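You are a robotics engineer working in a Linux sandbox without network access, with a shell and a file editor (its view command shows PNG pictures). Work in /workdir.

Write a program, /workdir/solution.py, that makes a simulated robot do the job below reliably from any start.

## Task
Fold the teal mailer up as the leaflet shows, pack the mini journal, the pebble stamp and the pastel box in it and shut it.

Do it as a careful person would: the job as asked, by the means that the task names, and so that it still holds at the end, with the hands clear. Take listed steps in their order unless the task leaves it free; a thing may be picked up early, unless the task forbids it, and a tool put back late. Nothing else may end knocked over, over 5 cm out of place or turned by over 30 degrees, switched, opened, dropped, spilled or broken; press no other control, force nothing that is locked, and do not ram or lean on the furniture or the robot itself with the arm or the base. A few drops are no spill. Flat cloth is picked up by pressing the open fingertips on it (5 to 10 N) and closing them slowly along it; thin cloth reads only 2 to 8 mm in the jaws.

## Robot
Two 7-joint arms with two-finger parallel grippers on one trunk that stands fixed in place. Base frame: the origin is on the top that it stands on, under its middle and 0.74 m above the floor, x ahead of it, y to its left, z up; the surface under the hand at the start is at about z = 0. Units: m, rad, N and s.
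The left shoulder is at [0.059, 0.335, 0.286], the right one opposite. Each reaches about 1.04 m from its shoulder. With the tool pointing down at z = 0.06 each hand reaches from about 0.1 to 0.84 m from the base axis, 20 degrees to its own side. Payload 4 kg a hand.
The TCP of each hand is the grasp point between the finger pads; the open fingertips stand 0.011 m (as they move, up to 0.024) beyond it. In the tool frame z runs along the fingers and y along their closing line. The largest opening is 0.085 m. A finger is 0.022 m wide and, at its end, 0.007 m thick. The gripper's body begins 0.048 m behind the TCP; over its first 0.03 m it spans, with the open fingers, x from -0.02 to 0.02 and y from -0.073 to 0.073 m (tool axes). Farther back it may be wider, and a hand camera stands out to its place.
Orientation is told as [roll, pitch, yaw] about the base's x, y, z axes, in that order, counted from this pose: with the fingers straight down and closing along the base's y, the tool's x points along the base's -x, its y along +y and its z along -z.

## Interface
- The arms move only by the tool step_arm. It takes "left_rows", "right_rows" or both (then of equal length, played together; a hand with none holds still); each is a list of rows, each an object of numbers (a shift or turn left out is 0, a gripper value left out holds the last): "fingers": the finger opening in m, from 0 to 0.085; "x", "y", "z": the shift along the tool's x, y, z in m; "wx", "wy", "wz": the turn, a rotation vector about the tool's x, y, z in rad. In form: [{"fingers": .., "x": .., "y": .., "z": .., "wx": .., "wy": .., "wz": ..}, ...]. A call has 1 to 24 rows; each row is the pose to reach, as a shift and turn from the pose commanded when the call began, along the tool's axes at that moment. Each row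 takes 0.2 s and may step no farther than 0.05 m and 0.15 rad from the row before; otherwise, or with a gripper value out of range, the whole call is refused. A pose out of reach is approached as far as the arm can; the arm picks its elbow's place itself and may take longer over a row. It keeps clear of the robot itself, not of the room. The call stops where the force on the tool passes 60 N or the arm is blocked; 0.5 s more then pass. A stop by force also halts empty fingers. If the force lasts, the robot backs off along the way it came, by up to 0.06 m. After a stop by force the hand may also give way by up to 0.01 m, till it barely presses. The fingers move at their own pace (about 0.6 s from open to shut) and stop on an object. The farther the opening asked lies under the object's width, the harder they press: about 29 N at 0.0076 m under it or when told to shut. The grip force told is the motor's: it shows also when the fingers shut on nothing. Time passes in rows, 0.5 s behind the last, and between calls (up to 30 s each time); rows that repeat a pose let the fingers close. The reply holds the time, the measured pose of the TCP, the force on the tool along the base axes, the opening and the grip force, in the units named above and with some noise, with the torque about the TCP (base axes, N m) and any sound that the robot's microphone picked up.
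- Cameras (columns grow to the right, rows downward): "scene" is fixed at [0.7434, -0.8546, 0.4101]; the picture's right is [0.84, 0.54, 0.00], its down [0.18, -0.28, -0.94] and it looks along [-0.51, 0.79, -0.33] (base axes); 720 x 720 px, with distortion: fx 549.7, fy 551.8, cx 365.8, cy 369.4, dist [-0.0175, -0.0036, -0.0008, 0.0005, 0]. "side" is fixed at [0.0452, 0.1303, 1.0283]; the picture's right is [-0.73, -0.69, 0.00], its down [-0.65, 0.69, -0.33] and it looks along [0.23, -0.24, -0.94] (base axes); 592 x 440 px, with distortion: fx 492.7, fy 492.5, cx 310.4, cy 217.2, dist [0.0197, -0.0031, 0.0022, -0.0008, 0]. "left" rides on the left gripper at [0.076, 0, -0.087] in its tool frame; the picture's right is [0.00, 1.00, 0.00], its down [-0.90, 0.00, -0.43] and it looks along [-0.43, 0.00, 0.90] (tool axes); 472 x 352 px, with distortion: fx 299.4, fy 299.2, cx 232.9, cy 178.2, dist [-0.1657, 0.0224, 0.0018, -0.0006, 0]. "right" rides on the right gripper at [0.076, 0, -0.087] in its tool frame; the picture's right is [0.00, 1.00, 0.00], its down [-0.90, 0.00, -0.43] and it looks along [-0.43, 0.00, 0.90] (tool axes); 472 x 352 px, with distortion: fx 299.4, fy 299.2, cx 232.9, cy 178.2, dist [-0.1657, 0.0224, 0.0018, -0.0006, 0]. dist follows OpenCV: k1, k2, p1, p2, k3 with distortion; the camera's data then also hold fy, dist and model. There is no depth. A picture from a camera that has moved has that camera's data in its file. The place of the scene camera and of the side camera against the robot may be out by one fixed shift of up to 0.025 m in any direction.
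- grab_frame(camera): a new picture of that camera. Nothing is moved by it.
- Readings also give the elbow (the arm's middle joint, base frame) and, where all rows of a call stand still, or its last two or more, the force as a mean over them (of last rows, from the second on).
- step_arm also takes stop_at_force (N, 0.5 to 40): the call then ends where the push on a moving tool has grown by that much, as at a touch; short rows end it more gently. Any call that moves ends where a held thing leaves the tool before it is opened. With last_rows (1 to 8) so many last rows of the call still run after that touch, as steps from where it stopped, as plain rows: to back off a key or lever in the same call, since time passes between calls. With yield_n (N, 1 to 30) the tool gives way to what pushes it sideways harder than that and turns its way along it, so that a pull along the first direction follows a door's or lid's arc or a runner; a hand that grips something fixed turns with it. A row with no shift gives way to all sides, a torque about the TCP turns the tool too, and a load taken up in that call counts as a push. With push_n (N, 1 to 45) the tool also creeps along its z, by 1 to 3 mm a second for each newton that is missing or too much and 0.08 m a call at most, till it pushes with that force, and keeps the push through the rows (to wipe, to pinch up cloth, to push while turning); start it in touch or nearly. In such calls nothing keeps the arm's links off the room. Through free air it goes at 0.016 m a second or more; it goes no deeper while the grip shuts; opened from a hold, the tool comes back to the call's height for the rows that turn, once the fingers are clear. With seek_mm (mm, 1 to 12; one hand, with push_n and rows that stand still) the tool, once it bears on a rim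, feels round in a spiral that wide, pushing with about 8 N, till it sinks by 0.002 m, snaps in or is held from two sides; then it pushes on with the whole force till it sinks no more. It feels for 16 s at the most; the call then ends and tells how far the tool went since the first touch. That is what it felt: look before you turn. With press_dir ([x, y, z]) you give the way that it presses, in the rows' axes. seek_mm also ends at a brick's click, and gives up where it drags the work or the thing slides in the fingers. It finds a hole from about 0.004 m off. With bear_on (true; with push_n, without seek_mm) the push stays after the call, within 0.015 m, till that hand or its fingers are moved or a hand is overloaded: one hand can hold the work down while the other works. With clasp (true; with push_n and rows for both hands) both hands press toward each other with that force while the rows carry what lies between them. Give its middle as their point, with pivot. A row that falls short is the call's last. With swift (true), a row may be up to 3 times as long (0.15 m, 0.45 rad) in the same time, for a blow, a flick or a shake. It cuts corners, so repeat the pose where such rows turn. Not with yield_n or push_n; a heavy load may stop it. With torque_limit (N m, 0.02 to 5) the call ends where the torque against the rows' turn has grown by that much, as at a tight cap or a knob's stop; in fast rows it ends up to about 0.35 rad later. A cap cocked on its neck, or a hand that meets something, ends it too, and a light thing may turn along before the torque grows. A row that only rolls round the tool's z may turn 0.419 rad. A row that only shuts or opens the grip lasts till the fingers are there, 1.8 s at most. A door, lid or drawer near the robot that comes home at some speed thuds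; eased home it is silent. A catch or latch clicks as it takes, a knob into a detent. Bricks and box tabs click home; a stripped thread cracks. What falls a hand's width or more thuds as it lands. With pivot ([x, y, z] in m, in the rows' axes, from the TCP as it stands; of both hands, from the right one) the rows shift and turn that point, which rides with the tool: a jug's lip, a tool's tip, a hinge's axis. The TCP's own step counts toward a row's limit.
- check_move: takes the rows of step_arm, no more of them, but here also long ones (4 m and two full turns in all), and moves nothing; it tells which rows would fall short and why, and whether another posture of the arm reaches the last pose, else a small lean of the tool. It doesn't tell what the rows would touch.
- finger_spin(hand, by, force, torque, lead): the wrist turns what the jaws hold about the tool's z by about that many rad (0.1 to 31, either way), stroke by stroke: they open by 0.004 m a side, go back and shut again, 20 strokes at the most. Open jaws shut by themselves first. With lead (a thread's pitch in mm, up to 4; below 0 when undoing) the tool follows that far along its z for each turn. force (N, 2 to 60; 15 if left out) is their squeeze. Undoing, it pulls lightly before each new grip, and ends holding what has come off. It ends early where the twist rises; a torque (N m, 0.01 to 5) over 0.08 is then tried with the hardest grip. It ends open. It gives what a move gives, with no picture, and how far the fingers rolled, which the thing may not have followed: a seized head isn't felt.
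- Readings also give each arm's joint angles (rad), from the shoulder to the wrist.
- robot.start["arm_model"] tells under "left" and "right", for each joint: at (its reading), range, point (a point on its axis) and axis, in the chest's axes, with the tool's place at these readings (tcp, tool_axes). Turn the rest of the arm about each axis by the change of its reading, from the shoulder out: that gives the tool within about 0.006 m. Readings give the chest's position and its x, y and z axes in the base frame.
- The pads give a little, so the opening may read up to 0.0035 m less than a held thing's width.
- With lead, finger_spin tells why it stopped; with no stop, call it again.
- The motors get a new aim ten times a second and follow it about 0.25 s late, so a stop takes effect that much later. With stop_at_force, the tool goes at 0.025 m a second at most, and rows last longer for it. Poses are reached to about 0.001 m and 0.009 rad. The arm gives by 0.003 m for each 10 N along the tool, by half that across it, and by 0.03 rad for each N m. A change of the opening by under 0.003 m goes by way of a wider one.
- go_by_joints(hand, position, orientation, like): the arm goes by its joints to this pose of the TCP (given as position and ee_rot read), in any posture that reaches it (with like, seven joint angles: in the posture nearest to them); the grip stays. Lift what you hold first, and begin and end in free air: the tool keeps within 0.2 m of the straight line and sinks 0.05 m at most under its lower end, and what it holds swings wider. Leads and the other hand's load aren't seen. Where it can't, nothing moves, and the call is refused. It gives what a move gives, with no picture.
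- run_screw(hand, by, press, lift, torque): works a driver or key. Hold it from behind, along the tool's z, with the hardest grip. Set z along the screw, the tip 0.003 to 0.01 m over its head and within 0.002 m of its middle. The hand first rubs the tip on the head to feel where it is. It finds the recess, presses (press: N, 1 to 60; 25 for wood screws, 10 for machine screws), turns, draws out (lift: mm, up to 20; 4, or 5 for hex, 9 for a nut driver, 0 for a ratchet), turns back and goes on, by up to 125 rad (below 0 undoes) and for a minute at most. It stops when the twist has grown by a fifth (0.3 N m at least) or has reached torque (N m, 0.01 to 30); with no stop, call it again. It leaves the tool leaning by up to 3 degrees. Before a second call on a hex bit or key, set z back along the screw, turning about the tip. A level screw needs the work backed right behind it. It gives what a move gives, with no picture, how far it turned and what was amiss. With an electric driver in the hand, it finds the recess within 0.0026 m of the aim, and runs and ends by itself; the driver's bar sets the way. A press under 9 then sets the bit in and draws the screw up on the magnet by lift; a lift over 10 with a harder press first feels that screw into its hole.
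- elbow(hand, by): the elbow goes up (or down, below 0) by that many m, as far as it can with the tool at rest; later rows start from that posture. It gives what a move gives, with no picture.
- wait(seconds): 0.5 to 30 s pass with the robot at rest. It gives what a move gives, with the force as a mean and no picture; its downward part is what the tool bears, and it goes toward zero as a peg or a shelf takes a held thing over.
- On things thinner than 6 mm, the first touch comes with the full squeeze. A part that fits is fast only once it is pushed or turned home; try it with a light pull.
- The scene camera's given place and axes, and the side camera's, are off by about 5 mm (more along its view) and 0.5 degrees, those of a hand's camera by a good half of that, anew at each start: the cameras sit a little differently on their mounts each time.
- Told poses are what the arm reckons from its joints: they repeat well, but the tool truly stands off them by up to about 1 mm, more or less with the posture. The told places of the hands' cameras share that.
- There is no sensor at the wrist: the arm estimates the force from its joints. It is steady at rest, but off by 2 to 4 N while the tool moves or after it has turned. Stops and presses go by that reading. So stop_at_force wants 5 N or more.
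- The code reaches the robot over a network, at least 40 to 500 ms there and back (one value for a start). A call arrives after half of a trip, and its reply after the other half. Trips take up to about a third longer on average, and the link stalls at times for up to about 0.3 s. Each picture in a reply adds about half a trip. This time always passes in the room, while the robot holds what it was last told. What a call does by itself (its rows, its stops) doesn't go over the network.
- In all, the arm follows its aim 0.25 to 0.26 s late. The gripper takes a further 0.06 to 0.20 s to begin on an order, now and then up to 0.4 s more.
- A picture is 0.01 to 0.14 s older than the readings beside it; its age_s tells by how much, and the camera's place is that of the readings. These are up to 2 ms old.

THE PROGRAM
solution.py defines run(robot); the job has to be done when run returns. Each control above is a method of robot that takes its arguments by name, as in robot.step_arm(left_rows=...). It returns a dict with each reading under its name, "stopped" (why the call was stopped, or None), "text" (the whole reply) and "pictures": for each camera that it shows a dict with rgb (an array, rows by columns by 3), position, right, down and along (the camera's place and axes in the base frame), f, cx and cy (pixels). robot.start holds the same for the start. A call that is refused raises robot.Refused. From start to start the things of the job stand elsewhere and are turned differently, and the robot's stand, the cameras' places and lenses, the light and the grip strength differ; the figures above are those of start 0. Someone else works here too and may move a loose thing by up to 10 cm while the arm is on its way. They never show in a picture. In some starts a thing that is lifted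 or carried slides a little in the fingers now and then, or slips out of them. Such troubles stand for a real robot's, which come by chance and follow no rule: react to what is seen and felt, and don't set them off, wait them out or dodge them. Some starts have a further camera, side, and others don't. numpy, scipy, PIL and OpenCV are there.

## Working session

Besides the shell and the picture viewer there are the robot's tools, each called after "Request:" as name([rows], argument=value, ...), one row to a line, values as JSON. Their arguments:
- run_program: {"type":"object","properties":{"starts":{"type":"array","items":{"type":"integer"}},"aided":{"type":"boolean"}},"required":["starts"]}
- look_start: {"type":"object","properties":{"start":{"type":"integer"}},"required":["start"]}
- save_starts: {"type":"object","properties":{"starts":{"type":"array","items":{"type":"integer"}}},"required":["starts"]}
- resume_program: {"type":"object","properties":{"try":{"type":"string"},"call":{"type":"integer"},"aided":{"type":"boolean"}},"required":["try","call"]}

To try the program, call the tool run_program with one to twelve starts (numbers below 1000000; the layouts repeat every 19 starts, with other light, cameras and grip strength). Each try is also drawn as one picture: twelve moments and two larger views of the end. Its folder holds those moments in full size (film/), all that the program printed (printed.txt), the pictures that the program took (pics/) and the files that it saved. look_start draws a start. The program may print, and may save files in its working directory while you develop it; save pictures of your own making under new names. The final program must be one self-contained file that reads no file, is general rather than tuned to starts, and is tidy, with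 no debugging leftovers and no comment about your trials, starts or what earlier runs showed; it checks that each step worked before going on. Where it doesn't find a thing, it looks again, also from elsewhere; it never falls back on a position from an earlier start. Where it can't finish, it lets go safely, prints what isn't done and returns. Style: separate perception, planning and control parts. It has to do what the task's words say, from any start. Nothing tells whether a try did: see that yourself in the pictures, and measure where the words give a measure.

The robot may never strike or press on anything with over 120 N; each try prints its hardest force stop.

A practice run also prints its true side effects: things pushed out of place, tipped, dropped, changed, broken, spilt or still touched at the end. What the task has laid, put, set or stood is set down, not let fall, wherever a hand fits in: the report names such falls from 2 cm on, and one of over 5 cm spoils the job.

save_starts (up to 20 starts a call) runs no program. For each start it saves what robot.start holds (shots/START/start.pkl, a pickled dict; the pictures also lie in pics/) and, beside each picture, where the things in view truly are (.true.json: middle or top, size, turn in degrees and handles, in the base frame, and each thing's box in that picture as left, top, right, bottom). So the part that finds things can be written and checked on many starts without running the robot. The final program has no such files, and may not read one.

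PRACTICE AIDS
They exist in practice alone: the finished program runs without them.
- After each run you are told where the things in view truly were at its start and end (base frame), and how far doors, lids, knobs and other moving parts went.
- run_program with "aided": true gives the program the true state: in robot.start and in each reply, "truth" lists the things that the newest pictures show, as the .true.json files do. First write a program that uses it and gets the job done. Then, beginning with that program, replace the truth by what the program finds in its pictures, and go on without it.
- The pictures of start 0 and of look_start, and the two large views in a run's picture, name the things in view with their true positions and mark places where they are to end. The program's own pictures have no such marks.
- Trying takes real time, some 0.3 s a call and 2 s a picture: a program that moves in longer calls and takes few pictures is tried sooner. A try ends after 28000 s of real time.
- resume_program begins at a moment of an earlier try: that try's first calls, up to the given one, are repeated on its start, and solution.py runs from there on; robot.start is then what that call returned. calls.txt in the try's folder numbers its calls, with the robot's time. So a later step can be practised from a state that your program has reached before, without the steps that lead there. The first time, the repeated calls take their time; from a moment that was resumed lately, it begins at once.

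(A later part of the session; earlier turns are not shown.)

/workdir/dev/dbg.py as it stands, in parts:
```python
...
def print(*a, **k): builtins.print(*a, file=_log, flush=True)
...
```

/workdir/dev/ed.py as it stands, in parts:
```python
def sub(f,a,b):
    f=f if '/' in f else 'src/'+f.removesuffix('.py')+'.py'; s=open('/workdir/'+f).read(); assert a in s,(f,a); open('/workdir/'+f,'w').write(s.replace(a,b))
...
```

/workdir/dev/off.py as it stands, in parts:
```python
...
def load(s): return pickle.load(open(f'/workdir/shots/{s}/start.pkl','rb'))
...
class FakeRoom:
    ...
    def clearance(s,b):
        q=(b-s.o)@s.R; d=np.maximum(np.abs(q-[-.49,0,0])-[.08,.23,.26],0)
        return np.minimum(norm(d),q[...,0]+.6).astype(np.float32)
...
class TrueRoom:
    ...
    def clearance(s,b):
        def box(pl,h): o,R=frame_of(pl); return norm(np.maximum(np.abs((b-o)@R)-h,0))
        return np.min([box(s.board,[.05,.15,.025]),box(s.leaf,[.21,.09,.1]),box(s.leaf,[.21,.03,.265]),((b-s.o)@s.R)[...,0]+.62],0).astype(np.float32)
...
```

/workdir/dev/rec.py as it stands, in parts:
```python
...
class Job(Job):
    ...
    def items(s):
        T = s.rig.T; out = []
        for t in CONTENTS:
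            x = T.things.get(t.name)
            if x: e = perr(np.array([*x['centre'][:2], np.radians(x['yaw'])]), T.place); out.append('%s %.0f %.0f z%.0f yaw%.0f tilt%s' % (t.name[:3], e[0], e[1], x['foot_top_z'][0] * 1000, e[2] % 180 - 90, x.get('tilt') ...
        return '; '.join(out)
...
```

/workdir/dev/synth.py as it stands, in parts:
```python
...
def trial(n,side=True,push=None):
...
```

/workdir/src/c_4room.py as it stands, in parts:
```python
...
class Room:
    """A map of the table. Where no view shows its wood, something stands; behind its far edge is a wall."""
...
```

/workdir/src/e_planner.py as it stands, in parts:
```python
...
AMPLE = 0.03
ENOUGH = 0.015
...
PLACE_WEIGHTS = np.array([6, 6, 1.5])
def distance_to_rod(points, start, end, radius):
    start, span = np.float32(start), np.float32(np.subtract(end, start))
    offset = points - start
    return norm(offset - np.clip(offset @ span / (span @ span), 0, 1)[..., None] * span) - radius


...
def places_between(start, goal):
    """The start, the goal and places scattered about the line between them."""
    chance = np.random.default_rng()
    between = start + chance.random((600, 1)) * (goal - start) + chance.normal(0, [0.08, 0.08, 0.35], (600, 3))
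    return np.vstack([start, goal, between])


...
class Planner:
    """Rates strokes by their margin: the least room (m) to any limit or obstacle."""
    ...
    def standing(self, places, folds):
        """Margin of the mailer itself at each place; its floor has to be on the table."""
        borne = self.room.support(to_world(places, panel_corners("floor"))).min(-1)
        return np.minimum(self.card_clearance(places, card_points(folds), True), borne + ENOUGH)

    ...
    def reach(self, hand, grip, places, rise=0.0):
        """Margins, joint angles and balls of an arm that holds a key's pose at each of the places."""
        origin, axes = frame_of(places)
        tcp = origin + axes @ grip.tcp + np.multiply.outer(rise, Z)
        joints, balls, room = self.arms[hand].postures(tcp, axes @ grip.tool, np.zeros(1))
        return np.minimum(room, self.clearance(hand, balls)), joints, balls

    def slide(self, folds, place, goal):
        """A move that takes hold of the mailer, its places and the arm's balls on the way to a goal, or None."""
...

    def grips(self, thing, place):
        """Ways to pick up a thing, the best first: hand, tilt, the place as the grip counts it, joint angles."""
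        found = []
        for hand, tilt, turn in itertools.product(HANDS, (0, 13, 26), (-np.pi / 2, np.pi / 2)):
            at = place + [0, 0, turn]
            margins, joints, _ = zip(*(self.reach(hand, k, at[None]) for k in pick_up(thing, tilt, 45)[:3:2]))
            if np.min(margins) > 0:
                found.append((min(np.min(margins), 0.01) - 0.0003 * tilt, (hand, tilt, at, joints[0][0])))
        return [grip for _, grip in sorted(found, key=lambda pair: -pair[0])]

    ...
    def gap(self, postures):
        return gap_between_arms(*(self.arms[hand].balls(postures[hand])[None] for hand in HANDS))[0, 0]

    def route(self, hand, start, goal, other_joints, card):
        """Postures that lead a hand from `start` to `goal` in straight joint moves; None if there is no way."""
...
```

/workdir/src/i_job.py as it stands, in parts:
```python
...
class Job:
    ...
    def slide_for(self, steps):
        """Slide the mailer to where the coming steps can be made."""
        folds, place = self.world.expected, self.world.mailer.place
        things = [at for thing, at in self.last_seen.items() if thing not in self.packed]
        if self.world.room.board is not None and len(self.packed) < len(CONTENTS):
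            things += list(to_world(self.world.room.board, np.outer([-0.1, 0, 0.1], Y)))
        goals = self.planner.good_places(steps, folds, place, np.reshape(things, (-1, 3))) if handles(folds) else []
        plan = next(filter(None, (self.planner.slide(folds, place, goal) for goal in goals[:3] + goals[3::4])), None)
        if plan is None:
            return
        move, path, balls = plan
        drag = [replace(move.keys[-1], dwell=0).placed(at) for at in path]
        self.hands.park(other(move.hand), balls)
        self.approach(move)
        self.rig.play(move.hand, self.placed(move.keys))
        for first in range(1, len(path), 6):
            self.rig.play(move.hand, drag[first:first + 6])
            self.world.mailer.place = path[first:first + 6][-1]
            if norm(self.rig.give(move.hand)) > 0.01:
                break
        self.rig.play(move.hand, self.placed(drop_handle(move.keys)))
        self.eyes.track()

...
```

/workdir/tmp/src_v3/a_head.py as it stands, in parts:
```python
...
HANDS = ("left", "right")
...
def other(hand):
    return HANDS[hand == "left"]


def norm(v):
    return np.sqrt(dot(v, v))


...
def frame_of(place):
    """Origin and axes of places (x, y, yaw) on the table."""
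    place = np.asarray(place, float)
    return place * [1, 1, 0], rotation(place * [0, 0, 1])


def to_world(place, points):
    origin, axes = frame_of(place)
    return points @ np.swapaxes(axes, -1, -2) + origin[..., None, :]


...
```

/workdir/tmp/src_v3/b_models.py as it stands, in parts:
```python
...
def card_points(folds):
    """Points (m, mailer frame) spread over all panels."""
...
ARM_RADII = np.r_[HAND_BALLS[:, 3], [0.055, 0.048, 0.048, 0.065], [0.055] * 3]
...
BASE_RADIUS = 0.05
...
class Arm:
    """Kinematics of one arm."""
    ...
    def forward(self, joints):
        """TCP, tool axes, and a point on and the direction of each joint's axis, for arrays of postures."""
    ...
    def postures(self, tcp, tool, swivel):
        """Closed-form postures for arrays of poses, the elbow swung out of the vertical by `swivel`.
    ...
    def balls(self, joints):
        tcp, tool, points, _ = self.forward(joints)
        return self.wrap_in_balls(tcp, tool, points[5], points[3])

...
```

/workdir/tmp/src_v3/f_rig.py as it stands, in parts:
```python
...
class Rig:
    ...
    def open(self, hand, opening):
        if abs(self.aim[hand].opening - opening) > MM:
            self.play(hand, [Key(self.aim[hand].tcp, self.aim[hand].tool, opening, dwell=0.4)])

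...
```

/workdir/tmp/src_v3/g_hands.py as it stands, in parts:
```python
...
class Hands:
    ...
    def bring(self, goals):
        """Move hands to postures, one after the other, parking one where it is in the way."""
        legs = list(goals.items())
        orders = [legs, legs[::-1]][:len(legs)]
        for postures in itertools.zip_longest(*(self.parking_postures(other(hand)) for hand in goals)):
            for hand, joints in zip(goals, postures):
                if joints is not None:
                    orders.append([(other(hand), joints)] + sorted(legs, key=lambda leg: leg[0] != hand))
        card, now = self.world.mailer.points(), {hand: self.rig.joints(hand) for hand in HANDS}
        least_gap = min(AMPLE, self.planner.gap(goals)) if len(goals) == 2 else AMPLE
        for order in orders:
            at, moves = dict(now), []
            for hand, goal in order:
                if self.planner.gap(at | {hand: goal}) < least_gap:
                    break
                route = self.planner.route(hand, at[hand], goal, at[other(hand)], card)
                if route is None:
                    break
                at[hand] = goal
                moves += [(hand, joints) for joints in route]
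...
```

View /workdir/tmp/m.png

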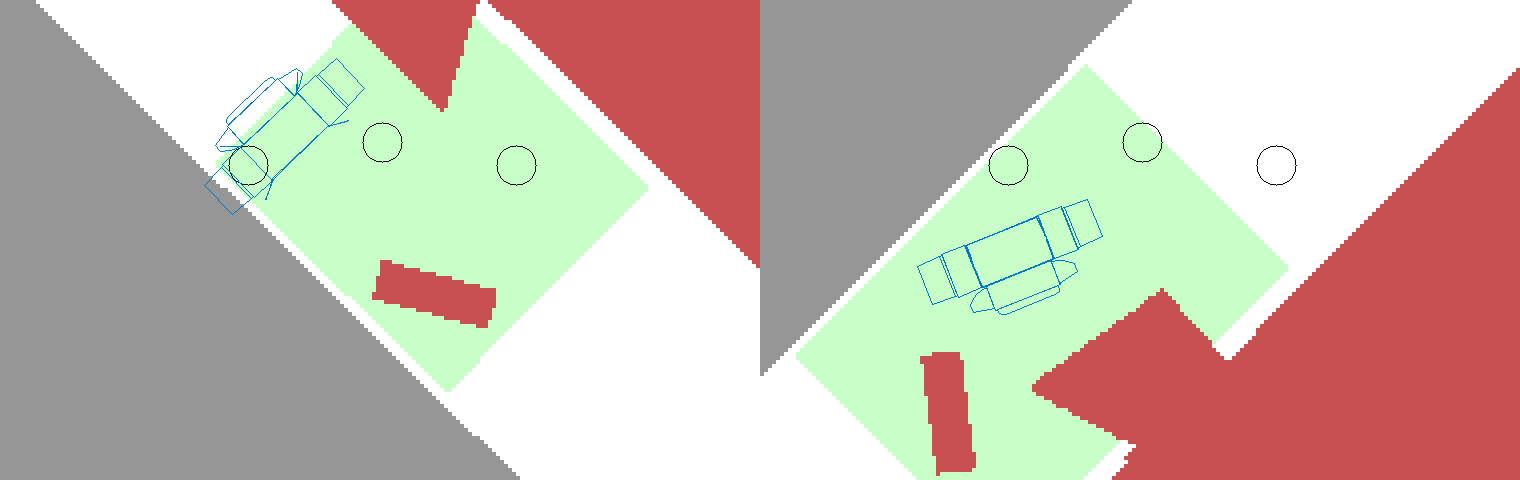

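```bash
cd /workdir && cat > tmp/f2.py <<'E'
exec(open('/workdir/dev/off.py').read())
n,last,place,folds,tag,things=pickle.load(open('/workdir/tmp/fail/7_9381.pkl','rb'))
room=Room.__new__(Room); room.__dict__=pickle.load(open('/workdir/tmp/room%d.pkl'%n,'rb'))[0]
st=load(n); arms={h:Arm(st['arm_model'][h],np.array(st['chest position'])) for h in HANDS}
P=Planner(arms,room); goals,now=last; print(goals,now)
card=to_world(place,card_points(folds)); tree=cKDTree(card)
for nm,d in(('goal',goals),('now',now)):
  for h,q in d.items():
    b=arms[h].balls(np.array(q)); tcp,T=arms[h].forward(np.array(q))[:2]
    print(nm,h,tcp,T[:,2],'clear',P.clearance(h,b),'card',(tree.query(b)[0]-ARM_RADII).round(3))
print(P.gap(now),P.gap(now|goals))
for h,q in goals.items(): print(P.route(h,now[h],q,now[other(h)],card))
E
OMP_NUM_THREADS=1 python3 tmp/f2.py
```

```text
{'left': array([ 1.373,  0.964,  0.   ,  1.025,  0.085,  0.811, -0.229])} {'left': array([ 1.232,  0.759,  0.011,  1.028, -0.008,  1.355,  1.54 ]), 'right': array([-1.833,  0.09 , -0.   ,  1.594,  0.   ,  1.458, -0.   ])}
goal left [ 0.222 -0.389  0.107] [ 0.127 -0.318 -0.94 ] clear 0.04307355773448944 card [0.024 0.04  0.09  0.077 0.139 0.191 0.175 0.094 0.159 0.199 0.232 0.268 0.322 0.39  0.408 0.427 0.457]
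now left [ 0.26  -0.233  0.214] [ 0. -0. -1.] clear 0.071306028008461 card [0.097 0.099 0.129 0.113 0.201 0.224 0.218 0.118 0.173 0.23  0.287 0.33  0.388 0.456 0.463 0.463 0.478]
now right [-0.029 -0.668  0.36 ] [-0.  0. -1.] clear 0.2772870433330536 card [0.453 0.463 0.508 0.472 0.563 0.602 0.584 0.496 0.551 0.603 0.655 0.637 0.605 0.555 0.479 0.403 0.304]
0.10125514 0.025899515
[array([ 1.371,  0.914, -0.004,  0.963,  0.082,  0.923, -0.219]), array([ 1.373,  0.964,  0.   ,  1.025,  0.085,  0.811, -0.229])]
```

```bash
cd /workdir && cat > tmp/e.py <<'E'
exec(open('/workdir/dev/ed.py').read())
sub('src/e_planner.py','''        """Margins, joint angles and balls of an arm that holds a key's pose at each of the places."""
        origin, axes = frame_of(places)
        tcp = origin + axes @ grip.tcp + np.multiply.outer(rise, Z)
        joints, balls, room = self.arms[hand].postures(tcp, axes @ grip.tool, np.zeros(1))
        return np.minimum(room, self.clearance(hand, balls)), joints, balls
''','''        """Margins, joint angles and balls of an arm that holds a key's pose at each place, the other arm parked."""
        origin, axes = frame_of(places)
        tcp = origin + axes @ grip.tcp + np.multiply.outer(rise, Z)
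        joints, balls, room = self.arms[hand].postures(tcp, axes @ grip.tool, np.zeros(1))
        parked = self.arms[other(hand)].shoulder
        to_parked = (distance_to_rod(balls, parked, parked + 0.3 * Z, BASE_RADIUS + ENOUGH) - ARM_RADII).min(-1)
        return np.min([room, self.clearance(hand, balls), to_parked], axis=0), joints, balls
''')
sub('src/g_hands.py','''        least_gap = min(AMPLE, self.planner.gap(goals)) if len(goals) == 2 else AMPLE
        for order in orders:
''','''        tight = min(ENOUGH, self.planner.gap(goals)) if len(goals) == 2 else ENOUGH
        for least_gap, order in itertools.product((AMPLE, tight), orders):
''')
E
cat dev/ed.py; python3 tmp/e.py
cat > tmp/f3.py <<'E'
__name__='x'
exec(open('/workdir/dev/synth.py').read()); cv2.setNumThreads(1)
n=int(sys.argv[1]); L=[]
S=Job.slide_for
def sf(s,steps):
    p=s.world.mailer.place.copy(); t=time.time(); S(s,steps); L.append((s.world.mailer.place.copy(),dict(s.world.expected))); sys.stdout.write('%s %s -> %s %.0fs\n'%(steps[0].name,p,s.world.mailer.place,time.time()-t))
Job.slide_for=sf
for i in range(int(sys.argv[2])): trial(n)
E
export OMP_NUM_THREADS=1 OPENBLAS_NUM_THREADS=1; (QUICK=1 timeout 560 python3 tmp/f3.py 1 2 > tmp/o1.txt 2>&1 &  QUICK=1 timeout 560 python3 tmp/f3.py 1 2 > tmp/o2.txt 2>&1; wait); cat tmp/o1.txt tmp/o2.txt
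```

```text
def sub(f,a,b):
    f=f if '/' in f else 'src/'+f.removesuffix('.py')+'.py'; s=open('/workdir/'+f).read(); assert a in s,(f,a); open('/workdir/'+f,'w').write(s.replace(a,b))
def cut(f,a,z,b):
    f=f if '/' in f else 'src/'+f.removesuffix('.py')+'.py'; s=open('/workdir/'+f).read(); i=s.index(a); j=s.index(z,i) if z else len(s); open('/workdir/'+f,'w').write(s[:i]+b+s[j:])
raise the back wall [ 0.145 -0.13  -0.114] -> [ 0.031 -0.222 -5.922] 8s
crease the back wall [ 0.031 -0.222 -5.922] -> [ 0.031 -0.222 -5.922] 1s
crease the front wall [ 0.031 -0.222 -5.922] -> [ 0.156 -0.118 -0.265] 60s
fold the right front ear [ 0.156 -0.118 -0.265] -> [ 0.262  0.283 -0.422] 57s
fold the left front ear [ 0.262  0.283 -0.422] -> [ 0.227 -0.094  0.867] 9s
prise the right inner wall [ 0.227 -0.094  0.867] -> [ 0.186 -0.058 -0.222] 11s
fold the right lid wing [ 0.186 -0.058 -0.222] -> [ 0.158  0.104 -0.799] 8s
fold the left lid wing [ 0.158  0.104 -0.799] -> [ 0.187 -0.129 -5.647] 42s
1 survey 0s [0. 0. 0.](24 L31).(10 L4).[0.15 27].[0.00 0].[0.16 -35].[0.42 -9]..[0.38 73].......[0.05 -62].....[0.16 -33].[0.24 82]..PPP.<The mailer is folded, packed and shut.> sim 1471s cpu 225s {'arms': (3, 'raise the back wall/row/141'), 'stand': (-1, 'raise the back wall/row/128')}
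raise the back wall [ 0.145 -0.13  -0.114] -> [ 0.036 -0.115 -6.038] 3s
crease the back wall [ 0.036 -0.115 -6.038] -> [ 0.221 -0.096 -5.692] 9s
fold the right front ear [ 0.221 -0.096 -5.692] -> [ 0.252  0.241 -6.565] 5s
fold the left front ear [ 0.252  0.241 -6.565] -> [ 0.247 -0.069 -5.603] 3s
fold the right lid wing [ 0.247 -0.069 -5.603] -> [ 0.181 -0.12  -4.937] 2s
shut the lid [ 0.181 -0.12  -4.937] -> [ 0.209 -0.102 -4.722] 2s
1 survey 0s [0. 0. 0.](24 L31).(10 L4).[0.11 20].[0.19 19]..[0.34 -49]..[0.31 55]............[0.08 38]...PPP[0.03 12].<The mailer is folded, packed and shut.> sim 1361s cpu 58s {'stand': (2, 'pack/row/1275')}
raise the back wall [ 0.145 -0.13  -0.114] -> [ 0.04  -0.119 -6.045] 3s
crease the back wall [ 0.04  -0.119 -6.045] -> [ 0.234 -0.075 -5.575] 5s
crease the front wall [ 0.234 -0.075 -5.575] -> [ 0.205 -0.073 -5.393] 2s
fold the right front ear [ 0.205 -0.073 -5.393] -> [ 0.247  0.249 -6.678] 7s
fold the left front ear [ 0.247  0.249 -6.678] -> [ 0.25  -0.06  -5.592] 2s
square the front wall [ 0.25  -0.06  -5.592] -> [ 0.176 -0.118 -4.877] 2s
shut the lid [ 0.176 -0.118 -4.877] -> [ 0.194 -0.089 -4.763] 2s
1 survey 0s [0. 0. 0.](24 L31).(10 L4).[0.11 20].[0.20 26].[0.03 10].[0.33 -73]..[0.31 62]...........[0.09 40]....PPP[0.03 6].<The mailer is folded, packed and shut.> sim 1381s cpu 58s {}
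raise the back wall [ 0.145 -0.13  -0.114] -> [ 0.05  -0.205 -6.13 ] 2s
crease the front wall [ 0.05  -0.205 -6.13 ] -> [ 0.17  -0.132 -5.697] 8s
fold the right front ear [ 0.17  -0.132 -5.697] -> [ 0.17  -0.132 -5.697] 24s
fold the right front ear [ 0.17  -0.132 -5.697] -> [ 0.242  0.24  -0.367] 29s
fold the left front ear [ 0.242  0.24  -0.367] -> [ 0.238 -0.082  0.626] 3s
fold the right lid wing [ 0.238 -0.082  0.626] -> [ 0.165 -0.117  1.357] 2s
shut the lid [ 0.165 -0.117  1.357] -> [ 0.211 -0.098  1.562] 2s
1 survey 0s [0. 0. 0.](24 L31).(10 L4).[0.12 15]..[0.14 24].[0.00 0]<Attempt 1 failed: no room to fold the right front ear>[0.38 -54]..[0.32 56]............[0.08 41]...PPP[0.05 11].<The mailer is folded, packed and shut.> sim 1390s cpu 113s {}
```

```bash
cd /workdir && cat > tmp/e.py <<'E'
exec(open('/workdir/dev/ed.py').read())
sub('src/e_planner.py','''    def grips(self, thing, place):
''','''    def slide_toward(self, folds, place, goals):
        """As `slide`, to one of the goals or else to a place halfway, from where another grip may go on."""
        halfway = places_between(place, goals[0])
        halfway = halfway[self.standing(halfway, folds) > ENOUGH]
        halfway = halfway[np.argsort(norm((2 * halfway - place - goals[0]) * PLACE_WEIGHTS))]
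        ends = [*goals[:3], *goals[3:40:4], *halfway[:24:3]]
        return next(filter(None, (self.slide(folds, place, end) for end in ends)), None)

    def grips(self, thing, place):
''')
sub('src/i_job.py','''        plan = next(filter(None, (self.planner.slide(folds, place, goal) for goal in goals[:3] + goals[3::4])), None)
        if plan is None:
''','''        plan = goals and self.planner.slide_toward(folds, place, goals)
        if not plan:
''')
E
python3 tmp/e.py; rm tmp/fail/*; export OMP_NUM_THREADS=1 OPENBLAS_NUM_THREADS=1; (QUICK=1 timeout 570 python3 dev/mass.py 1 0 2 3 4 5 6 7 8 9 10 > tmp/o1.txt 2>&1 &  QUICK=1 timeout 570 python3 dev/mass.py 1 11 12 13 14 15 16 17 18 7 1 > tmp/o2.txt 2>&1; wait); cat tmp/o1.txt tmp/o2.txt | sed 's/survey 0s .0. 0. 0..//; s/The mailer is folded, packed and shut./OK/'
```

```text
0 (27 L11).(27 L5)......[0.07 18]............[0.05 -4]...PPP.<OK> sim 1120s cpu 29s {}
2 (29 L5).(-2 L16)[0.13 -46](28 L11)....[0.04 26].....[0.10 -4]............PPP.<OK> sim 1222s cpu 39s {'leaf': (-3, 'fold the left lid wing/row/859')}
3 (28 L10).[0.10 5](23 L3)...................[0.04 9]..PPP.<OK> sim 1146s cpu 26s {}
4 (17 L43).(-58 L19)[0.09 45](28 L10).....[0.22 45]....[0.23 -103]..........[0.06 17]..PPP.<OK> sim 1228s cpu 47s {}
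5 (27 L14).(-7 L1)[0.07 -10](28 L3).......[0.03 13]...........[0.09 18]...PPP.<OK> sim 1209s cpu 33s {}
6 (29 L0).(-31 L10)[0.05 47](28 L11)....[0.13 45].....[0.15 32].........[0.07 -18]...PPP.<OK> sim 1244s cpu 37s {}
7 (26 L16).(29 L5).[0.11 4]....[0.09 80]....[0.19 36].........[0.05 -10]...PPP.<OK> sim 1232s cpu 33s {}
8 (28 L10).(-21 L94)[0.04 -32](29 L3).....................PPP.<OK> sim 1086s cpu 29s {}
9 survey 176s [0. 0. 0.](27 L14).(27 L16).[0.15 -34]......[0.10 25]...........[0.07 -1]...PPP[0.06 4].<OK> sim 1372s cpu 81s {}
10 survey 143s [0. 0. 0.](29 L5).(-5 L16)[0.09 -49](28 L11).......[0.16 -107]............[0.03 -11]..PPP.<OK> sim 1404s cpu 85s {}
11 survey 144s [0. 0. 0.](27 L10).(-12 L89)[0.07 32](28 L6).....................PPP.<OK> sim 1272s cpu 74s {}
12 survey 167s [0. 0. 0.](28 L10).(27 L12)..[0.12 40]...................PPP.<OK> sim 1307s cpu 72s {}
13 survey 170s [0. 0. 0.](27 L11).(11 L94)......[0.10 17]...............PPP.<OK> sim 1314s cpu 68s {}
14 survey 146s [0. 0. 0.](28 L10).(15 L43).....................PPP.<OK> sim 1253s cpu 66s {}
15 survey 150s [0. 0. 0.](28 L10).[0.06 33](28 L3)...................[0.03 8]..PPP.<OK> sim 1307s cpu 77s {}
16 survey 147s [0. 0. 0.](27 L14).(29 L0)...[0.05 99]......[0.21 7]..[0.09 1]..........PPP.<OK> sim 1333s cpu 85s {}
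17 survey 162s [0. 0. 0.](28 L10).(27 L11).....[0.07 1]................PPP.<OK> sim 1258s cpu 69s {}
```

```bash
cd /workdir && dev/mk dev/rec.py && rm -rf tmp/src_v4 && cp -r src tmp/src_v4 && python3 -c "import ast;ast.parse(open('solution.py').read())" && df -h . | tail -1
```

```text
/dev/vda        252G  6.2G   75G   8% /
```

Request:
run_program(starts=[533,553,573,593,614,634,655,675,696,716,738,759], aided=true)

```text
start 533: the program ran to its end; ended at 992 s after 384 calls; force stops 1, the hardest at 60 N; side effects: none; picture: runs/033_start533/film.png
truly, at the start (base frame, m): teal mailer middle [0.144, -0.129, 0.002], turned 83.0 degrees; mini journal middle [0.404, 0.225, 0.015], turned -11.0 degrees; teal mailer inside top [0.14, -0.129, 0.003], turned 83.0 degrees; pebble stamp middle [0.378, 0.123, 0.016], turned -20.0 degrees; pastel box middle [0.348, 0.029, 0.015], turned -12.0 degrees; narrow walnut board middle [0.379, 0.133, 0.003], turned -15.0 degrees; teal mailer front wall middle [0.232, -0.14, 0.002], turned to 0.0 degrees (shut 90.0, open 0.0); teal mailer right front ear middle [0.245, -0.021, 0.002], turned to -0.0 degrees (shut 90.0, open 0.0); teal mailer left front ear middle [0.216, -0.259, 0.002], turned to -0.0 degrees (shut 90.0, open 0.0); teal mailer right outer wall middle [0.16, 0.0, 0.002], turned to -0.0 degrees (shut 90.0, open 0.0); teal mailer left outer wall middle [0.129, -0.259, 0.002], turned to -0.0 degrees (shut 90.0, open 0.0); teal mailer right wall top middle [0.164, 0.034, 0.002], turned to 0.0 degrees (shut 90.0, open 0.0); teal mailer left wall top middle [0.125, -0.293, 0.002], turned to 0.0 degrees (shut 90.0, open 0.0); teal mailer right inner wall middle [0.168, 0.068,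 0.002], turned to 0.0 degrees (shut 90.0, open 0.0); teal mailer left inner wall middle [0.121, -0.327, 0.002], turned to 0.0 degrees (shut 90.0, open 0.0)
truly, at the end (base frame, m): teal mailer middle [0.128, -0.132, 0.002], turned 61.0 degrees; mini journal middle [0.404, 0.225, 0.015], turned -11.0 degrees; teal mailer inside top [0.125, -0.13, 0.003], turned 61.0 degrees; pebble stamp middle [0.378, 0.123, 0.016], turned -20.0 degrees; pastel box middle [0.348, 0.029, 0.015], turned -12.0 degrees; narrow walnut board middle [0.379, 0.133, 0.003], turned -15.0 degrees; teal mailer left front ear middle [0.139, -0.266, 0.031], turned to -48.4 degrees (shut 90.0, open 0.0); teal mailer front wall middle [0.178, -0.16, 0.033], turned to 89.2 degrees (shut 90.0, open 0.0); teal mailer right front ear middle [0.248, -0.068, 0.031], turned to -40.6 degrees (shut 90.0, open 0.0)
truly, parts that move: teal mailer front wall turns from 90 (shut) to 0 (open) degrees: 0 at the start, 0 to 160.7 on the way, 89.2 at the end; teal mailer right front ear turns from 90 (shut) to 0 (open) degrees: -0 at the start, -72.2 to 0.2 on the way, -40.6 at the end; teal mailer left front ear turns from 90 (shut) to 0 (open) degrees: -0 at the start, -84 to -0 on the way, -48.4 at the end; teal mailer right outer wall turns from 90 (shut) to 0 (open) degrees: -0 at the start, -0.2 to 0.8 on the way, 0.2 at the end; teal mailer left outer wall turns from 90 (shut) to 0 (open) degrees: -0 at the start, -0 to 0.6 on the way, 0.1 at the end; teal mailer right wall top turns from 90 (shut) to 0 (open) degrees: 0 at the start, -0.2 to 1.6 on the way, 1.1 at the end; teal mailer left wall top turns from 90 (shut) to 0 (open) degrees: 0 at the start, -0.1 to 0 on the way, -0.1 at the end; teal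 mailer right inner wall turns from 90 (shut) to 0 (open) degrees: 0 at the start, -0.1 to 0 on the way, 0 at the end

start 553: the program ran to its end; ended at 1881 s after 923 calls; force stops 0; side effects: none; picture: runs/033_start553/film.png
truly, at the start (base frame, m): teal mailer middle [0.239, -0.412, 0.002], turned -48.0 degrees; mini journal middle [0.648, -0.654, 0.015], turned -170.0 degrees; teal mailer inside top [0.242, -0.409, 0.003], turned -48.0 degrees; pebble stamp middle [0.634, -0.549, 0.016], turned -179.0 degrees; pastel box middle [0.627, -0.451, 0.015], turned -171.0 degrees; teal mailer right inner wall middle [0.373, -0.558, 0.002], turned to 0.0 degrees (shut 90.0, open 0.0); teal mailer right wall top middle [0.35, -0.533, 0.002], turned to 0.0 degrees (shut 90.0, open 0.0); teal mailer right outer wall middle [0.326, -0.507, 0.002], turned to -0.0 degrees (shut 90.0, open 0.0); teal mailer right back ear middle [0.384, -0.441, 0.002], turned to 0.0 degrees (shut 90.0, open 0.0); teal mailer right front ear middle [0.256, -0.559, 0.002], turned to -0.0 degrees (shut 90.0, open 0.0); narrow walnut board middle [0.637, -0.559, 0.003], turned -174.0 degrees; teal mailer right lid wing middle [0.442, -0.375, 0.002], turned to 0.0 degrees (shut 90.0, open 0.0); leaflet middle [0.638, -0.106, 0.133], turned -32.0 degrees; teal mailer left lid wing middle [0.293, -0.212, 0.002], turned to 0.0 degrees (shut 90.0, open 0.0); teal mailer tuck flap middle [0.428, -0.238, 0.002], turned to -0.0 degrees (shut 90.0, open 0.0); teal mailer back wall middle [0.304, -0.352, 0.002], turned to -0.0 degrees (shut 90.0, open 0.0)
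truly, at the end (base frame, m): teal mailer middle [0.403, -0.276, 0.002], turned 120.0 degrees; teal mailer left wall top middle [0.45, -0.359, 0.064], turned to 93.4 degrees (shut 90.0, open 0.0); teal mailer lid middle [0.399, -0.278, 0.062], turned to 94.9 degrees (shut 90.0, open 0.0); teal mailer left lid wing middle [0.441, -0.353, 0.039], turned to 92.6 degrees (shut 90.0, open 0.0); teal mailer right wall top middle [0.355, -0.194, 0.065], turned to 88.7 degrees (shut 90.0, open 0.0); teal mailer left inner wall middle [0.448, -0.356, 0.033], turned to 86.0 degrees (shut 90.0, open 0.0); teal mailer left outer wall middle [0.452, -0.362, 0.033], turned to 89.6 degrees (shut 90.0, open 0.0); teal mailer back wall middle [0.353, -0.305, 0.033], turned to 87.5 degrees (shut 90.0, open 0.0); teal mailer tuck flap middle [0.448, -0.25, 0.032], turned to 84.3 degrees (shut 90.0, open 0.0); teal mailer front wall middle [0.452, -0.248, 0.033], turned to 90.0 degrees (shut 90.0, open 0.0); teal mailer right lid wing middle [0.356, -0.204, 0.039], turned to 92.2 degrees (shut 90.0, open 0.0); teal mailer right inner wall middle [0.357, -0.197, 0.034], turned to 90.6 degrees (shut 90.0, open 0.0); teal mailer right outer wall middle [0.354, -0.191, 0.033], turned to 89.5 degrees (shut 90.0, open 0.0); leaflet middle [0.638, -0.106, 0.133], turned -32.0 degrees
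truly, parts that move: teal mailer right inner wall turns from 90 (shut) to 0 (open) degrees: 0 at the start, -0.2 to 110.1 on the way, 90.6 at the end; teal mailer right wall top turns from 90 (shut) to 0 (open) degrees: 0 at the start, -2.9 to 98.5 on the way, 88.7 at the end; teal mailer right outer wall turns from 90 (shut) to 0 (open) degrees: -0 at the start, -0.2 to 90.5 on the way, 89.5 at the end; teal mailer right back ear turns from 90 (shut) to 0 (open) degrees: 0 at the start, -76.9 to 151.2 on the way, 89.5 at the end; teal mailer right front ear turns from 90 (shut) to 0 (open) degrees: -0 at the start, -57.7 to 152.2 on the way, 89.5 at the end; teal mailer right lid wing turns from 90 (shut) to 0 (open) degrees: 0 at the start, 0 to 155.9 on the way, 92.2 at the end; teal mailer left lid wing turns from 90 (shut) to 0 (open) degrees: 0 at the start, 0 to 155.9 on the way, 92.6 at the end; teal mailer tuck flap turns from 90 (shut) to 0 (open) degrees: -0 at the start, -11.5 to 103.5 on the way, 84.3 at the end

start 573: the program ran to its end; ended at 1162 s after 462 calls; force stops 0; side effects: none; picture: runs/033_start573/film.png
truly, at the start (base frame, m): teal mailer middle [0.339, 0.326, 0.002], turned 92.0 degrees; mini journal middle [0.165, 0.582, 0.015], turned 159.0 degrees; teal mailer inside top [0.335, 0.326, 0.003], turned 92.0 degrees; pebble stamp middle [0.208, 0.679, 0.016], turned 150.0 degrees; pastel box middle [0.252, 0.767, 0.015], turned 158.0 degrees; teal mailer left inner wall middle [0.346, 0.127, 0.002], turned to 0.0 degrees (shut 90.0, open 0.0); teal mailer left wall top middle [0.345, 0.162, 0.002], turned to 0.0 degrees (shut 90.0, open 0.0); teal mailer left outer wall middle [0.343, 0.197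, 0.002], turned to -0.0 degrees (shut 90.0, open 0.0); teal mailer left front ear middle [0.43, 0.21, 0.002], turned to -0.0 degrees (shut 90.0, open 0.0); teal mailer left back ear middle [0.256, 0.204, 0.002], turned to 0.0 degrees (shut 90.0, open 0.0); teal mailer left lid wing middle [0.168, 0.21, 0.002], turned to 0.0 degrees (shut 90.0, open 0.0); narrow walnut board middle [0.205, 0.669, 0.003], turned 155.0 degrees; teal mailer front wall middle [0.427, 0.329, 0.002], turned to 0.0 degrees (shut 90.0, open 0.0); teal mailer back wall middle [0.251, 0.323, 0.002], turned to -0.0 degrees (shut 90.0, open 0.0); teal mailer lid middle [0.165, 0.32, 0.002], turned to -0.0 degrees (shut 90.0, open 0.0); teal mailer right lid wing middle [0.16, 0.431, 0.002], turned to 0.0 degrees (shut 90.0, open 0.0)
truly, at the end (base frame, m): teal mailer middle [0.325, 0.131, 0.002], turned 76.0 degrees; mini journal middle [0.165, 0.582, 0.015], turned 159.0 degrees; teal mailer inside top [0.321, 0.131, 0.003], turned 76.0 degrees; pebble stamp middle [0.208, 0.679, 0.016], turned 150.0 degrees; pastel box middle [0.252, 0.767, 0.015], turned 158.0 degrees; teal mailer tuck flap middle [0.288, 0.14, 0.143], turned to -48.6 degrees (shut 90.0, open 0.0); teal mailer right lid wing middle [0.269, 0.252, 0.086], turned to -42.9 degrees (shut 90.0, open 0.0); teal mailer right front ear middle [0.427, 0.229, 0.025], turned to -0.0 degrees (shut 90.0, open 0.0); teal mailer right inner wall middle [0.373, 0.324, 0.002], turned to -0.1 degrees (shut 90.0, open 0.0); teal mailer right wall top middle [0.365, 0.291, 0.002], turned to -0.2 degrees (shut 90.0, open 0.0); teal mailer right outer wall middle [0.356, 0.257, 0.002], turned to 0.4 degrees (shut 90.0, open 0.0); teal mailer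 lid middle [0.255, 0.148, 0.075], turned to 101.3 degrees (shut 90.0, open 0.0); teal mailer right back ear middle [0.274, 0.267, 0.017], turned to 0.1 degrees (shut 90.0, open 0.0); teal mailer front wall middle [0.399, 0.112, 0.026], turned to 51.6 degrees (shut 90.0, open 0.0); teal mailer back wall middle [0.244, 0.15, 0.018], turned to 31.8 degrees (shut 90.0, open 0.0); teal mailer left lid wing middle [0.219, 0.05, 0.086], turned to -43.0 degrees (shut 90.0, open 0.0)
truly, parts that move: teal mailer left inner wall turns from 90 (shut) to 0 (open) degrees: 0 at the start, -0.1 to 0 on the way, -0.1 at the end; teal mailer left wall top turns from 90 (shut) to 0 (open) degrees: 0 at the start, -0.1 to 0 on the way, -0.1 at the end; teal mailer left outer wall turns from 90 (shut) to 0 (open) degrees: -0 at the start, -0 to 0.8 on the way, 0.5 at the end; teal mailer left front ear turns from 90 (shut) to 0 (open) degrees: -0 at the start, -0 to -0 on the way, -0 at the end; teal mailer left back ear turns from 90 (shut) to 0 (open) degrees: 0 at the start, 0 to 0.6 on the way, 0.5 at the end; teal mailer left lid wing turns from 90 (shut) to 0 (open) degrees: 0 at the start, -75.4 to 1 on the way, -43 at the end; teal mailer front wall turns from 90 (shut) to 0 (open) degrees: 0 at the start, 0 to 89.6 on the way, 51.6 at the end; teal mailer back wall turns from 90 (shut) to 0 (open) degrees: -0 at the start, -0.1 to 94.3 on the way, 31.8 at the end

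start 593: the program ran to its end; ended at 1809 s after 1035 calls; force stops 2, the hardest at 60 N; side effects: none; picture: runs/033_start593/film.png
truly, at the start (base frame, m): teal mailer middle [0.208, -0.259, 0.002], turned -35.0 degrees; mini journal middle [0.643, -0.475, 0.015], turned -81.0 degrees; teal mailer inside top [0.21, -0.256, 0.003], turned -35.0 degrees; pebble stamp middle [0.538, -0.487, 0.016], turned -90.0 degrees; pastel box middle [0.44, -0.491, 0.015], turned -82.0 degrees; leaflet middle [0.466, 0.074, 0.133], turned -43.0 degrees; teal mailer tuck flap middle [0.354, -0.048, 0.002], turned to -0.0 degrees (shut 90.0, open 0.0); teal mailer lid middle [0.307, -0.116, 0.002], turned to -0.0 degrees (shut 90.0, open 0.0); teal mailer right lid wing middle [0.398, -0.178, 0.002], turned to 0.0 degrees (shut 90.0, open 0.0); narrow walnut board middle [0.547, -0.484, 0.003], turned -85.0 degrees; teal mailer left lid wing middle [0.216, -0.053, 0.002], turned to 0.0 degrees (shut 90.0, open 0.0); teal mailer back wall middle [0.258, -0.187, 0.002], turned to -0.0 degrees (shut 90.0, open 0.0); teal mailer right inner wall middle [0.371, -0.373, 0.002], turned to 0.0 degrees (shut 90.0, open 0.0); teal mailer right back ear middle [0.356, -0.256, 0.002], turned to 0.0 degrees (shut 90.0, open 0.0); teal mailer left back ear middle [0.158, -0.12, 0.002], turned to 0.0 degrees (shut 90.0, open 0.0); teal mailer right wall top middle [0.343, -0.353, 0.002], turned to 0.0 degrees (shut 90.0, open 0.0)
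truly, at the end (base frame, m): teal mailer middle [0.412, -0.225, 0.002], turned 126.0 degrees; teal mailer left wall top middle [0.468, -0.302, 0.065], turned to 91.0 degrees (shut 90.0, open 0.0); leaflet middle [0.466, 0.074, 0.133], turned -43.0 degrees; teal mailer lid middle [0.412, -0.226, 0.062], turned to 91.8 degrees (shut 90.0, open 0.0); teal mailer left lid wing middle [0.461, -0.295, 0.039], turned to 93.9 degrees (shut 90.0, open 0.0); teal mailer left inner wall middle [0.466, -0.299, 0.033], turned to 88.4 degrees (shut 90.0, open 0.0); teal mailer left outer wall middle [0.47, -0.305, 0.033], turned to 89.6 degrees (shut 90.0, open 0.0); teal mailer back wall middle [0.367, -0.258, 0.033], turned to 90.6 degrees (shut 90.0, open 0.0); teal mailer right wall top middle [0.357, -0.148, 0.065], turned to 90.4 degrees (shut 90.0, open 0.0); teal mailer tuck flap middle [0.456, -0.194, 0.032], turned to 87.7 degrees (shut 90.0, open 0.0); teal mailer front wall middle [0.458, -0.192, 0.033], turned to 89.8 degrees (shut 90.0, open 0.0); teal mailer right lid wing middle [0.361, -0.156, 0.039], turned to 92.0 degrees (shut 90.0, open 0.0); teal mailer right inner wall middle [0.359, -0.151, 0.034], turned to 89.0 degrees (shut 90.0, open 0.0); teal mailer right outer wall middle [0.355, -0.145, 0.033], turned to 89.6 degrees (shut 90.0, open 0.0); narrow walnut board middle [0.547, -0.484, 0.003], turned -85.0 degrees
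truly, parts that move: teal mailer tuck flap turns from 90 (shut) to 0 (open) degrees: -0 at the start, -8.9 to 107.8 on the way, 87.7 at the end; teal mailer lid turns from 90 (shut) to 0 (open) degrees: -0 at the start, -69 to 91.9 on the way, 91.8 at the end; teal mailer right lid wing turns from 90 (shut) to 0 (open) degrees: 0 at the start, 0 to 155.3 on the way, 92 at the end; teal mailer left lid wing turns from 90 (shut) to 0 (open) degrees: 0 at the start, 0 to 158.1 on the way, 93.9 at the end; teal mailer back wall turns from 90 (shut) to 0 (open) degrees: -0 at the start, -0.1 to 160.7 on the way, 90.6 at the end; teal mailer right inner wall turns from 90 (shut) to 0 (open) degrees: 0 at the start, -0.1 to 109 on the way, 89 at the end; teal mailer right back ear turns from 90 (shut) to 0 (open) degrees: 0 at the start, -77.1 to 153.2 on the way, 89.5 at the end; teal mailer left back ear turns from 90 (shut) to 0 (open) degrees: 0 at the start, -77.1 to 152.5 on the way, 89.5 at the end

start 614: the program ran to its end; ended at 1674 s after 955 calls; force stops 0; side effects: none; picture: runs/033_start614/film.png
truly, at the start (base frame, m): teal mailer middle [0.212, -0.277, 0.002], turned -27.0 degrees; mini journal middle [0.529, -0.32, 0.015], turned -8.0 degrees; teal mailer inside top [0.214, -0.273, 0.003], turned -27.0 degrees; pebble stamp middle [0.508, -0.424, 0.016], turned -17.0 degrees; pastel box middle [0.484, -0.519, 0.015], turned -9.0 degrees; leaflet middle [0.461, 0.083, 0.133], turned -46.0 degrees; teal mailer tuck flap middle [0.33, -0.048, 0.002], turned to -0.0 degrees (shut 90.0, open 0.0); teal mailer lid middle [0.292, -0.122, 0.002], turned to -0.0 degrees (shut 90.0, open 0.0); teal mailer right lid wing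 middle [0.391, -0.172, 0.002], turned to 0.0 degrees (shut 90.0, open 0.0); teal mailer left lid wing middle [0.195, -0.071, 0.002], turned to 0.0 degrees (shut 90.0, open 0.0); teal mailer back wall middle [0.253, -0.199, 0.002], turned to -0.0 degrees (shut 90.0, open 0.0); teal mailer right back ear middle [0.359, -0.255, 0.002], turned to 0.0 degrees (shut 90.0, open 0.0); narrow walnut board middle [0.509, -0.414, 0.003], turned -12.0 degrees; teal mailer left back ear middle [0.146, -0.145, 0.002], turned to 0.0 degrees (shut 90.0, open 0.0); teal mailer right inner wall middle [0.389, -0.368, 0.002], turned to 0.0 degrees (shut 90.0, open 0.0); teal mailer right front ear middle [0.279, -0.409, 0.002], turned to -0.0 degrees (shut 90.0, open 0.0)
truly, at the end (base frame, m): teal mailer middle [0.369, -0.296, 0.002], turned 82.0 degrees; teal mailer lid middle [0.369, -0.296, 0.062], turned to 91.2 degrees (shut 90.0, open 0.0); leaflet middle [0.461, 0.083, 0.133], turned -46.0 degrees; teal mailer left wall top middle [0.356, -0.391, 0.064], turned to 91.8 degrees (shut 90.0, open 0.0); teal mailer right wall top middle [0.383, -0.202, 0.064], turned to 92.4 degrees (shut 90.0, open 0.0); teal mailer front wall middle [0.426, -0.304, 0.033], turned to 89.2 degrees (shut 90.0, open 0.0); teal mailer tuck flap middle [0.423, -0.304, 0.032], turned to 88.4 degrees (shut 90.0, open 0.0); teal mailer left inner wall middle [0.357, -0.387, 0.033], turned to 87.5 degrees (shut 90.0, open 0.0); teal mailer left outer wall middle [0.356, -0.394, 0.033], turned to 89.6 degrees (shut 90.0, open 0.0); teal mailer back wall middle [0.314, -0.289, 0.033], turned to 91.2 degrees (shut 90.0, open 0.0); teal mailer right lid wing middle [0.381, -0.211, 0.039], turned to 91.0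 degrees (shut 90.0, open 0.0); teal mailer right inner wall middle [0.382, -0.206, 0.033], turned to 87.0 degrees (shut 90.0, open 0.0); teal mailer right outer wall middle [0.383, -0.199, 0.033], turned to 89.6 degrees (shut 90.0, open 0.0); narrow walnut board middle [0.509, -0.414, 0.003], turned -12.0 degrees
truly, parts that move: teal mailer tuck flap turns from 90 (shut) to 0 (open) degrees: -0 at the start, -9.9 to 104.9 on the way, 88.4 at the end; teal mailer lid turns from 90 (shut) to 0 (open) degrees: -0 at the start, -69.8 to 91.2 on the way, 91.2 at the end; teal mailer right lid wing turns from 90 (shut) to 0 (open) degrees: 0 at the start, 0 to 153.8 on the way, 91 at the end; teal mailer left lid wing turns from 90 (shut) to 0 (open) degrees: 0 at the start, 0 to 158.1 on the way, 89.1 at the end; teal mailer back wall turns from 90 (shut) to 0 (open) degrees: -0 at the start, -0.1 to 160.1 on the way, 91.2 at the end; teal mailer right back ear turns from 90 (shut) to 0 (open) degrees: 0 at the start, -75.3 to 152.5 on the way, 89.5 at the end; teal mailer left back ear turns from 90 (shut) to 0 (open) degrees: 0 at the start, -75.3 to 153.5 on the way, 89.5 at the end; teal mailer right inner wall turns from 90 (shut) to 0 (open) degrees: 0 at the start, -0.3 to 108.6 on the way, 87 at the end

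start 634: the program ran to its end; ended at 767 s after 357 calls; force stops 5, the hardest at 68 N; side effects: none; picture: runs/033_start634/film.png
truly, at the start (base frame, m): teal mailer middle [0.256, -0.434, 0.002], turned -27.0 degrees; mini journal middle [0.58, -0.495, 0.015], turned 102.0 degrees; teal mailer inside top [0.257, -0.431, 0.003], turned -27.0 degrees; pebble stamp middle [0.685, -0.478, 0.016], turned 93.0 degrees; pastel box middle [0.782, -0.468, 0.015], turned 101.0 degrees; leaflet middle [0.57, -0.063, 0.133], turned -54.0 degrees; teal mailer right inner wall middle [0.433, -0.526, 0.002], turned to 0.0 degrees (shut 90.0, open 0.0); teal mailer right wall top middle [0.402, -0.51, 0.002], turned to 0.0 degrees (shut 90.0, open 0.0); teal mailer tuck flap middle [0.373, -0.206, 0.002], turned to -0.0 degrees (shut 90.0, open 0.0); teal mailer right outer wall middle [0.371, -0.494, 0.002], turned to -0.0 degrees (shut 90.0, open 0.0); teal mailer right front ear middle [0.323, -0.566, 0.002], turned to -0.0 degrees (shut 90.0, open 0.0); teal mailer right back ear middle [0.402, -0.412, 0.002], turned to 0.0 degrees (shut 90.0, open 0.0); teal mailer left lid wing middle [0.238, -0.229, 0.002], turned to 0.0 degrees (shut 90.0, open 0.0); teal mailer lid middle [0.335, -0.279, 0.002], turned to -0.0 degrees (shut 90.0, open 0.0); narrow walnut board middle [0.675, -0.482, 0.003], turned 98.0 degrees; teal mailer right lid wing middle [0.434, -0.33, 0.002], turned to 0.0 degrees (shut 90.0, open 0.0)
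truly, at the end (base frame, m): teal mailer middle [0.3, -0.395, 0.002], turned -30.0 degrees; mini journal middle [0.583, -0.494, 0.015], turned 102.0 degrees; teal mailer inside top [0.302, -0.392, 0.003], turned -30.0 degrees; pebble stamp middle [0.688, -0.478, 0.016], turned 93.0 degrees; pastel box middle [0.785, -0.468, 0.015], turned 101.0 degrees; teal mailer tuck flap middle [0.34, -0.326, 0.178], turned to -53.1 degrees (shut 90.0, open 0.0); teal mailer right lid wing middle [0.435, -0.381, 0.104], turned to 0.1 degrees (shut 90.0, open 0.0); teal mailer lid middle [0.34, -0.326, 0.103], turned to 55.9 degrees (shut 90.0, open 0.0); teal mailer left lid wing middle [0.244, -0.272, 0.103], turned to 0.6 degrees (shut 90.0, open 0.0); teal mailer back wall middle [0.338, -0.329, 0.026], turned to 51.4 degrees (shut 90.0, open 0.0); teal mailer right back ear middle [0.442, -0.39, 0.025], turned to 0.0 degrees (shut 90.0, open 0.0); teal mailer right outer wall middle [0.413, -0.46, 0.002], turned to 0.1 degrees (shut 90.0, open 0.0); teal mailer left back ear middle [0.234, -0.27, 0.025], turned to 0.2 degrees (shut 90.0, open 0.0); teal mailer right front ear middle [0.367, -0.52, 0.025], turned to 0.0 degrees (shut 90.0, open 0.0); teal mailer front wall middle [0.262, -0.461, 0.026], turned to 50.7 degrees (shut 90.0, open 0.0); teal mailer right wall top middle [0.443, -0.477, 0.002], turned to -0.1 degrees (shut 90.0, open 0.0)
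truly, parts that move: teal mailer right inner wall turns from 90 (shut) to 0 (open) degrees: 0 at the start, -0.1 to 0 on the way, -0.1 at the end; teal mailer right wall top turns from 90 (shut) to 0 (open) degrees: 0 at the start, -0.1 to 0 on the way, -0.1 at the end; teal mailer tuck flap turns from 90 (shut) to 0 (open) degrees: -0 at the start, -110.3 to 52.8 on the way, -53.1 at the end; teal mailer right outer wall turns from 90 (shut) to 0 (open) degrees: -0 at the start, -0 to 0.6 on the way, 0.1 at the end; teal mailer right front ear turns from 90 (shut) to 0 (open) degrees: -0 at the start, -0 to -0 on the way, 0 at the end; teal mailer right back ear turns from 90 (shut) to 0 (open) degrees: 0 at the start, 0 to 0.1 on the way, 0 at the end; teal mailer left lid wing turns from 90 (shut) to 0 (open) degrees: 0 at the start, 0 to 0.7 on the way, 0.6 at the end; teal mailer lid turns from 90 (shut) to 0 (open) degrees: -0 at the start, -0 to 94.6 on the way, 55.9 at the end

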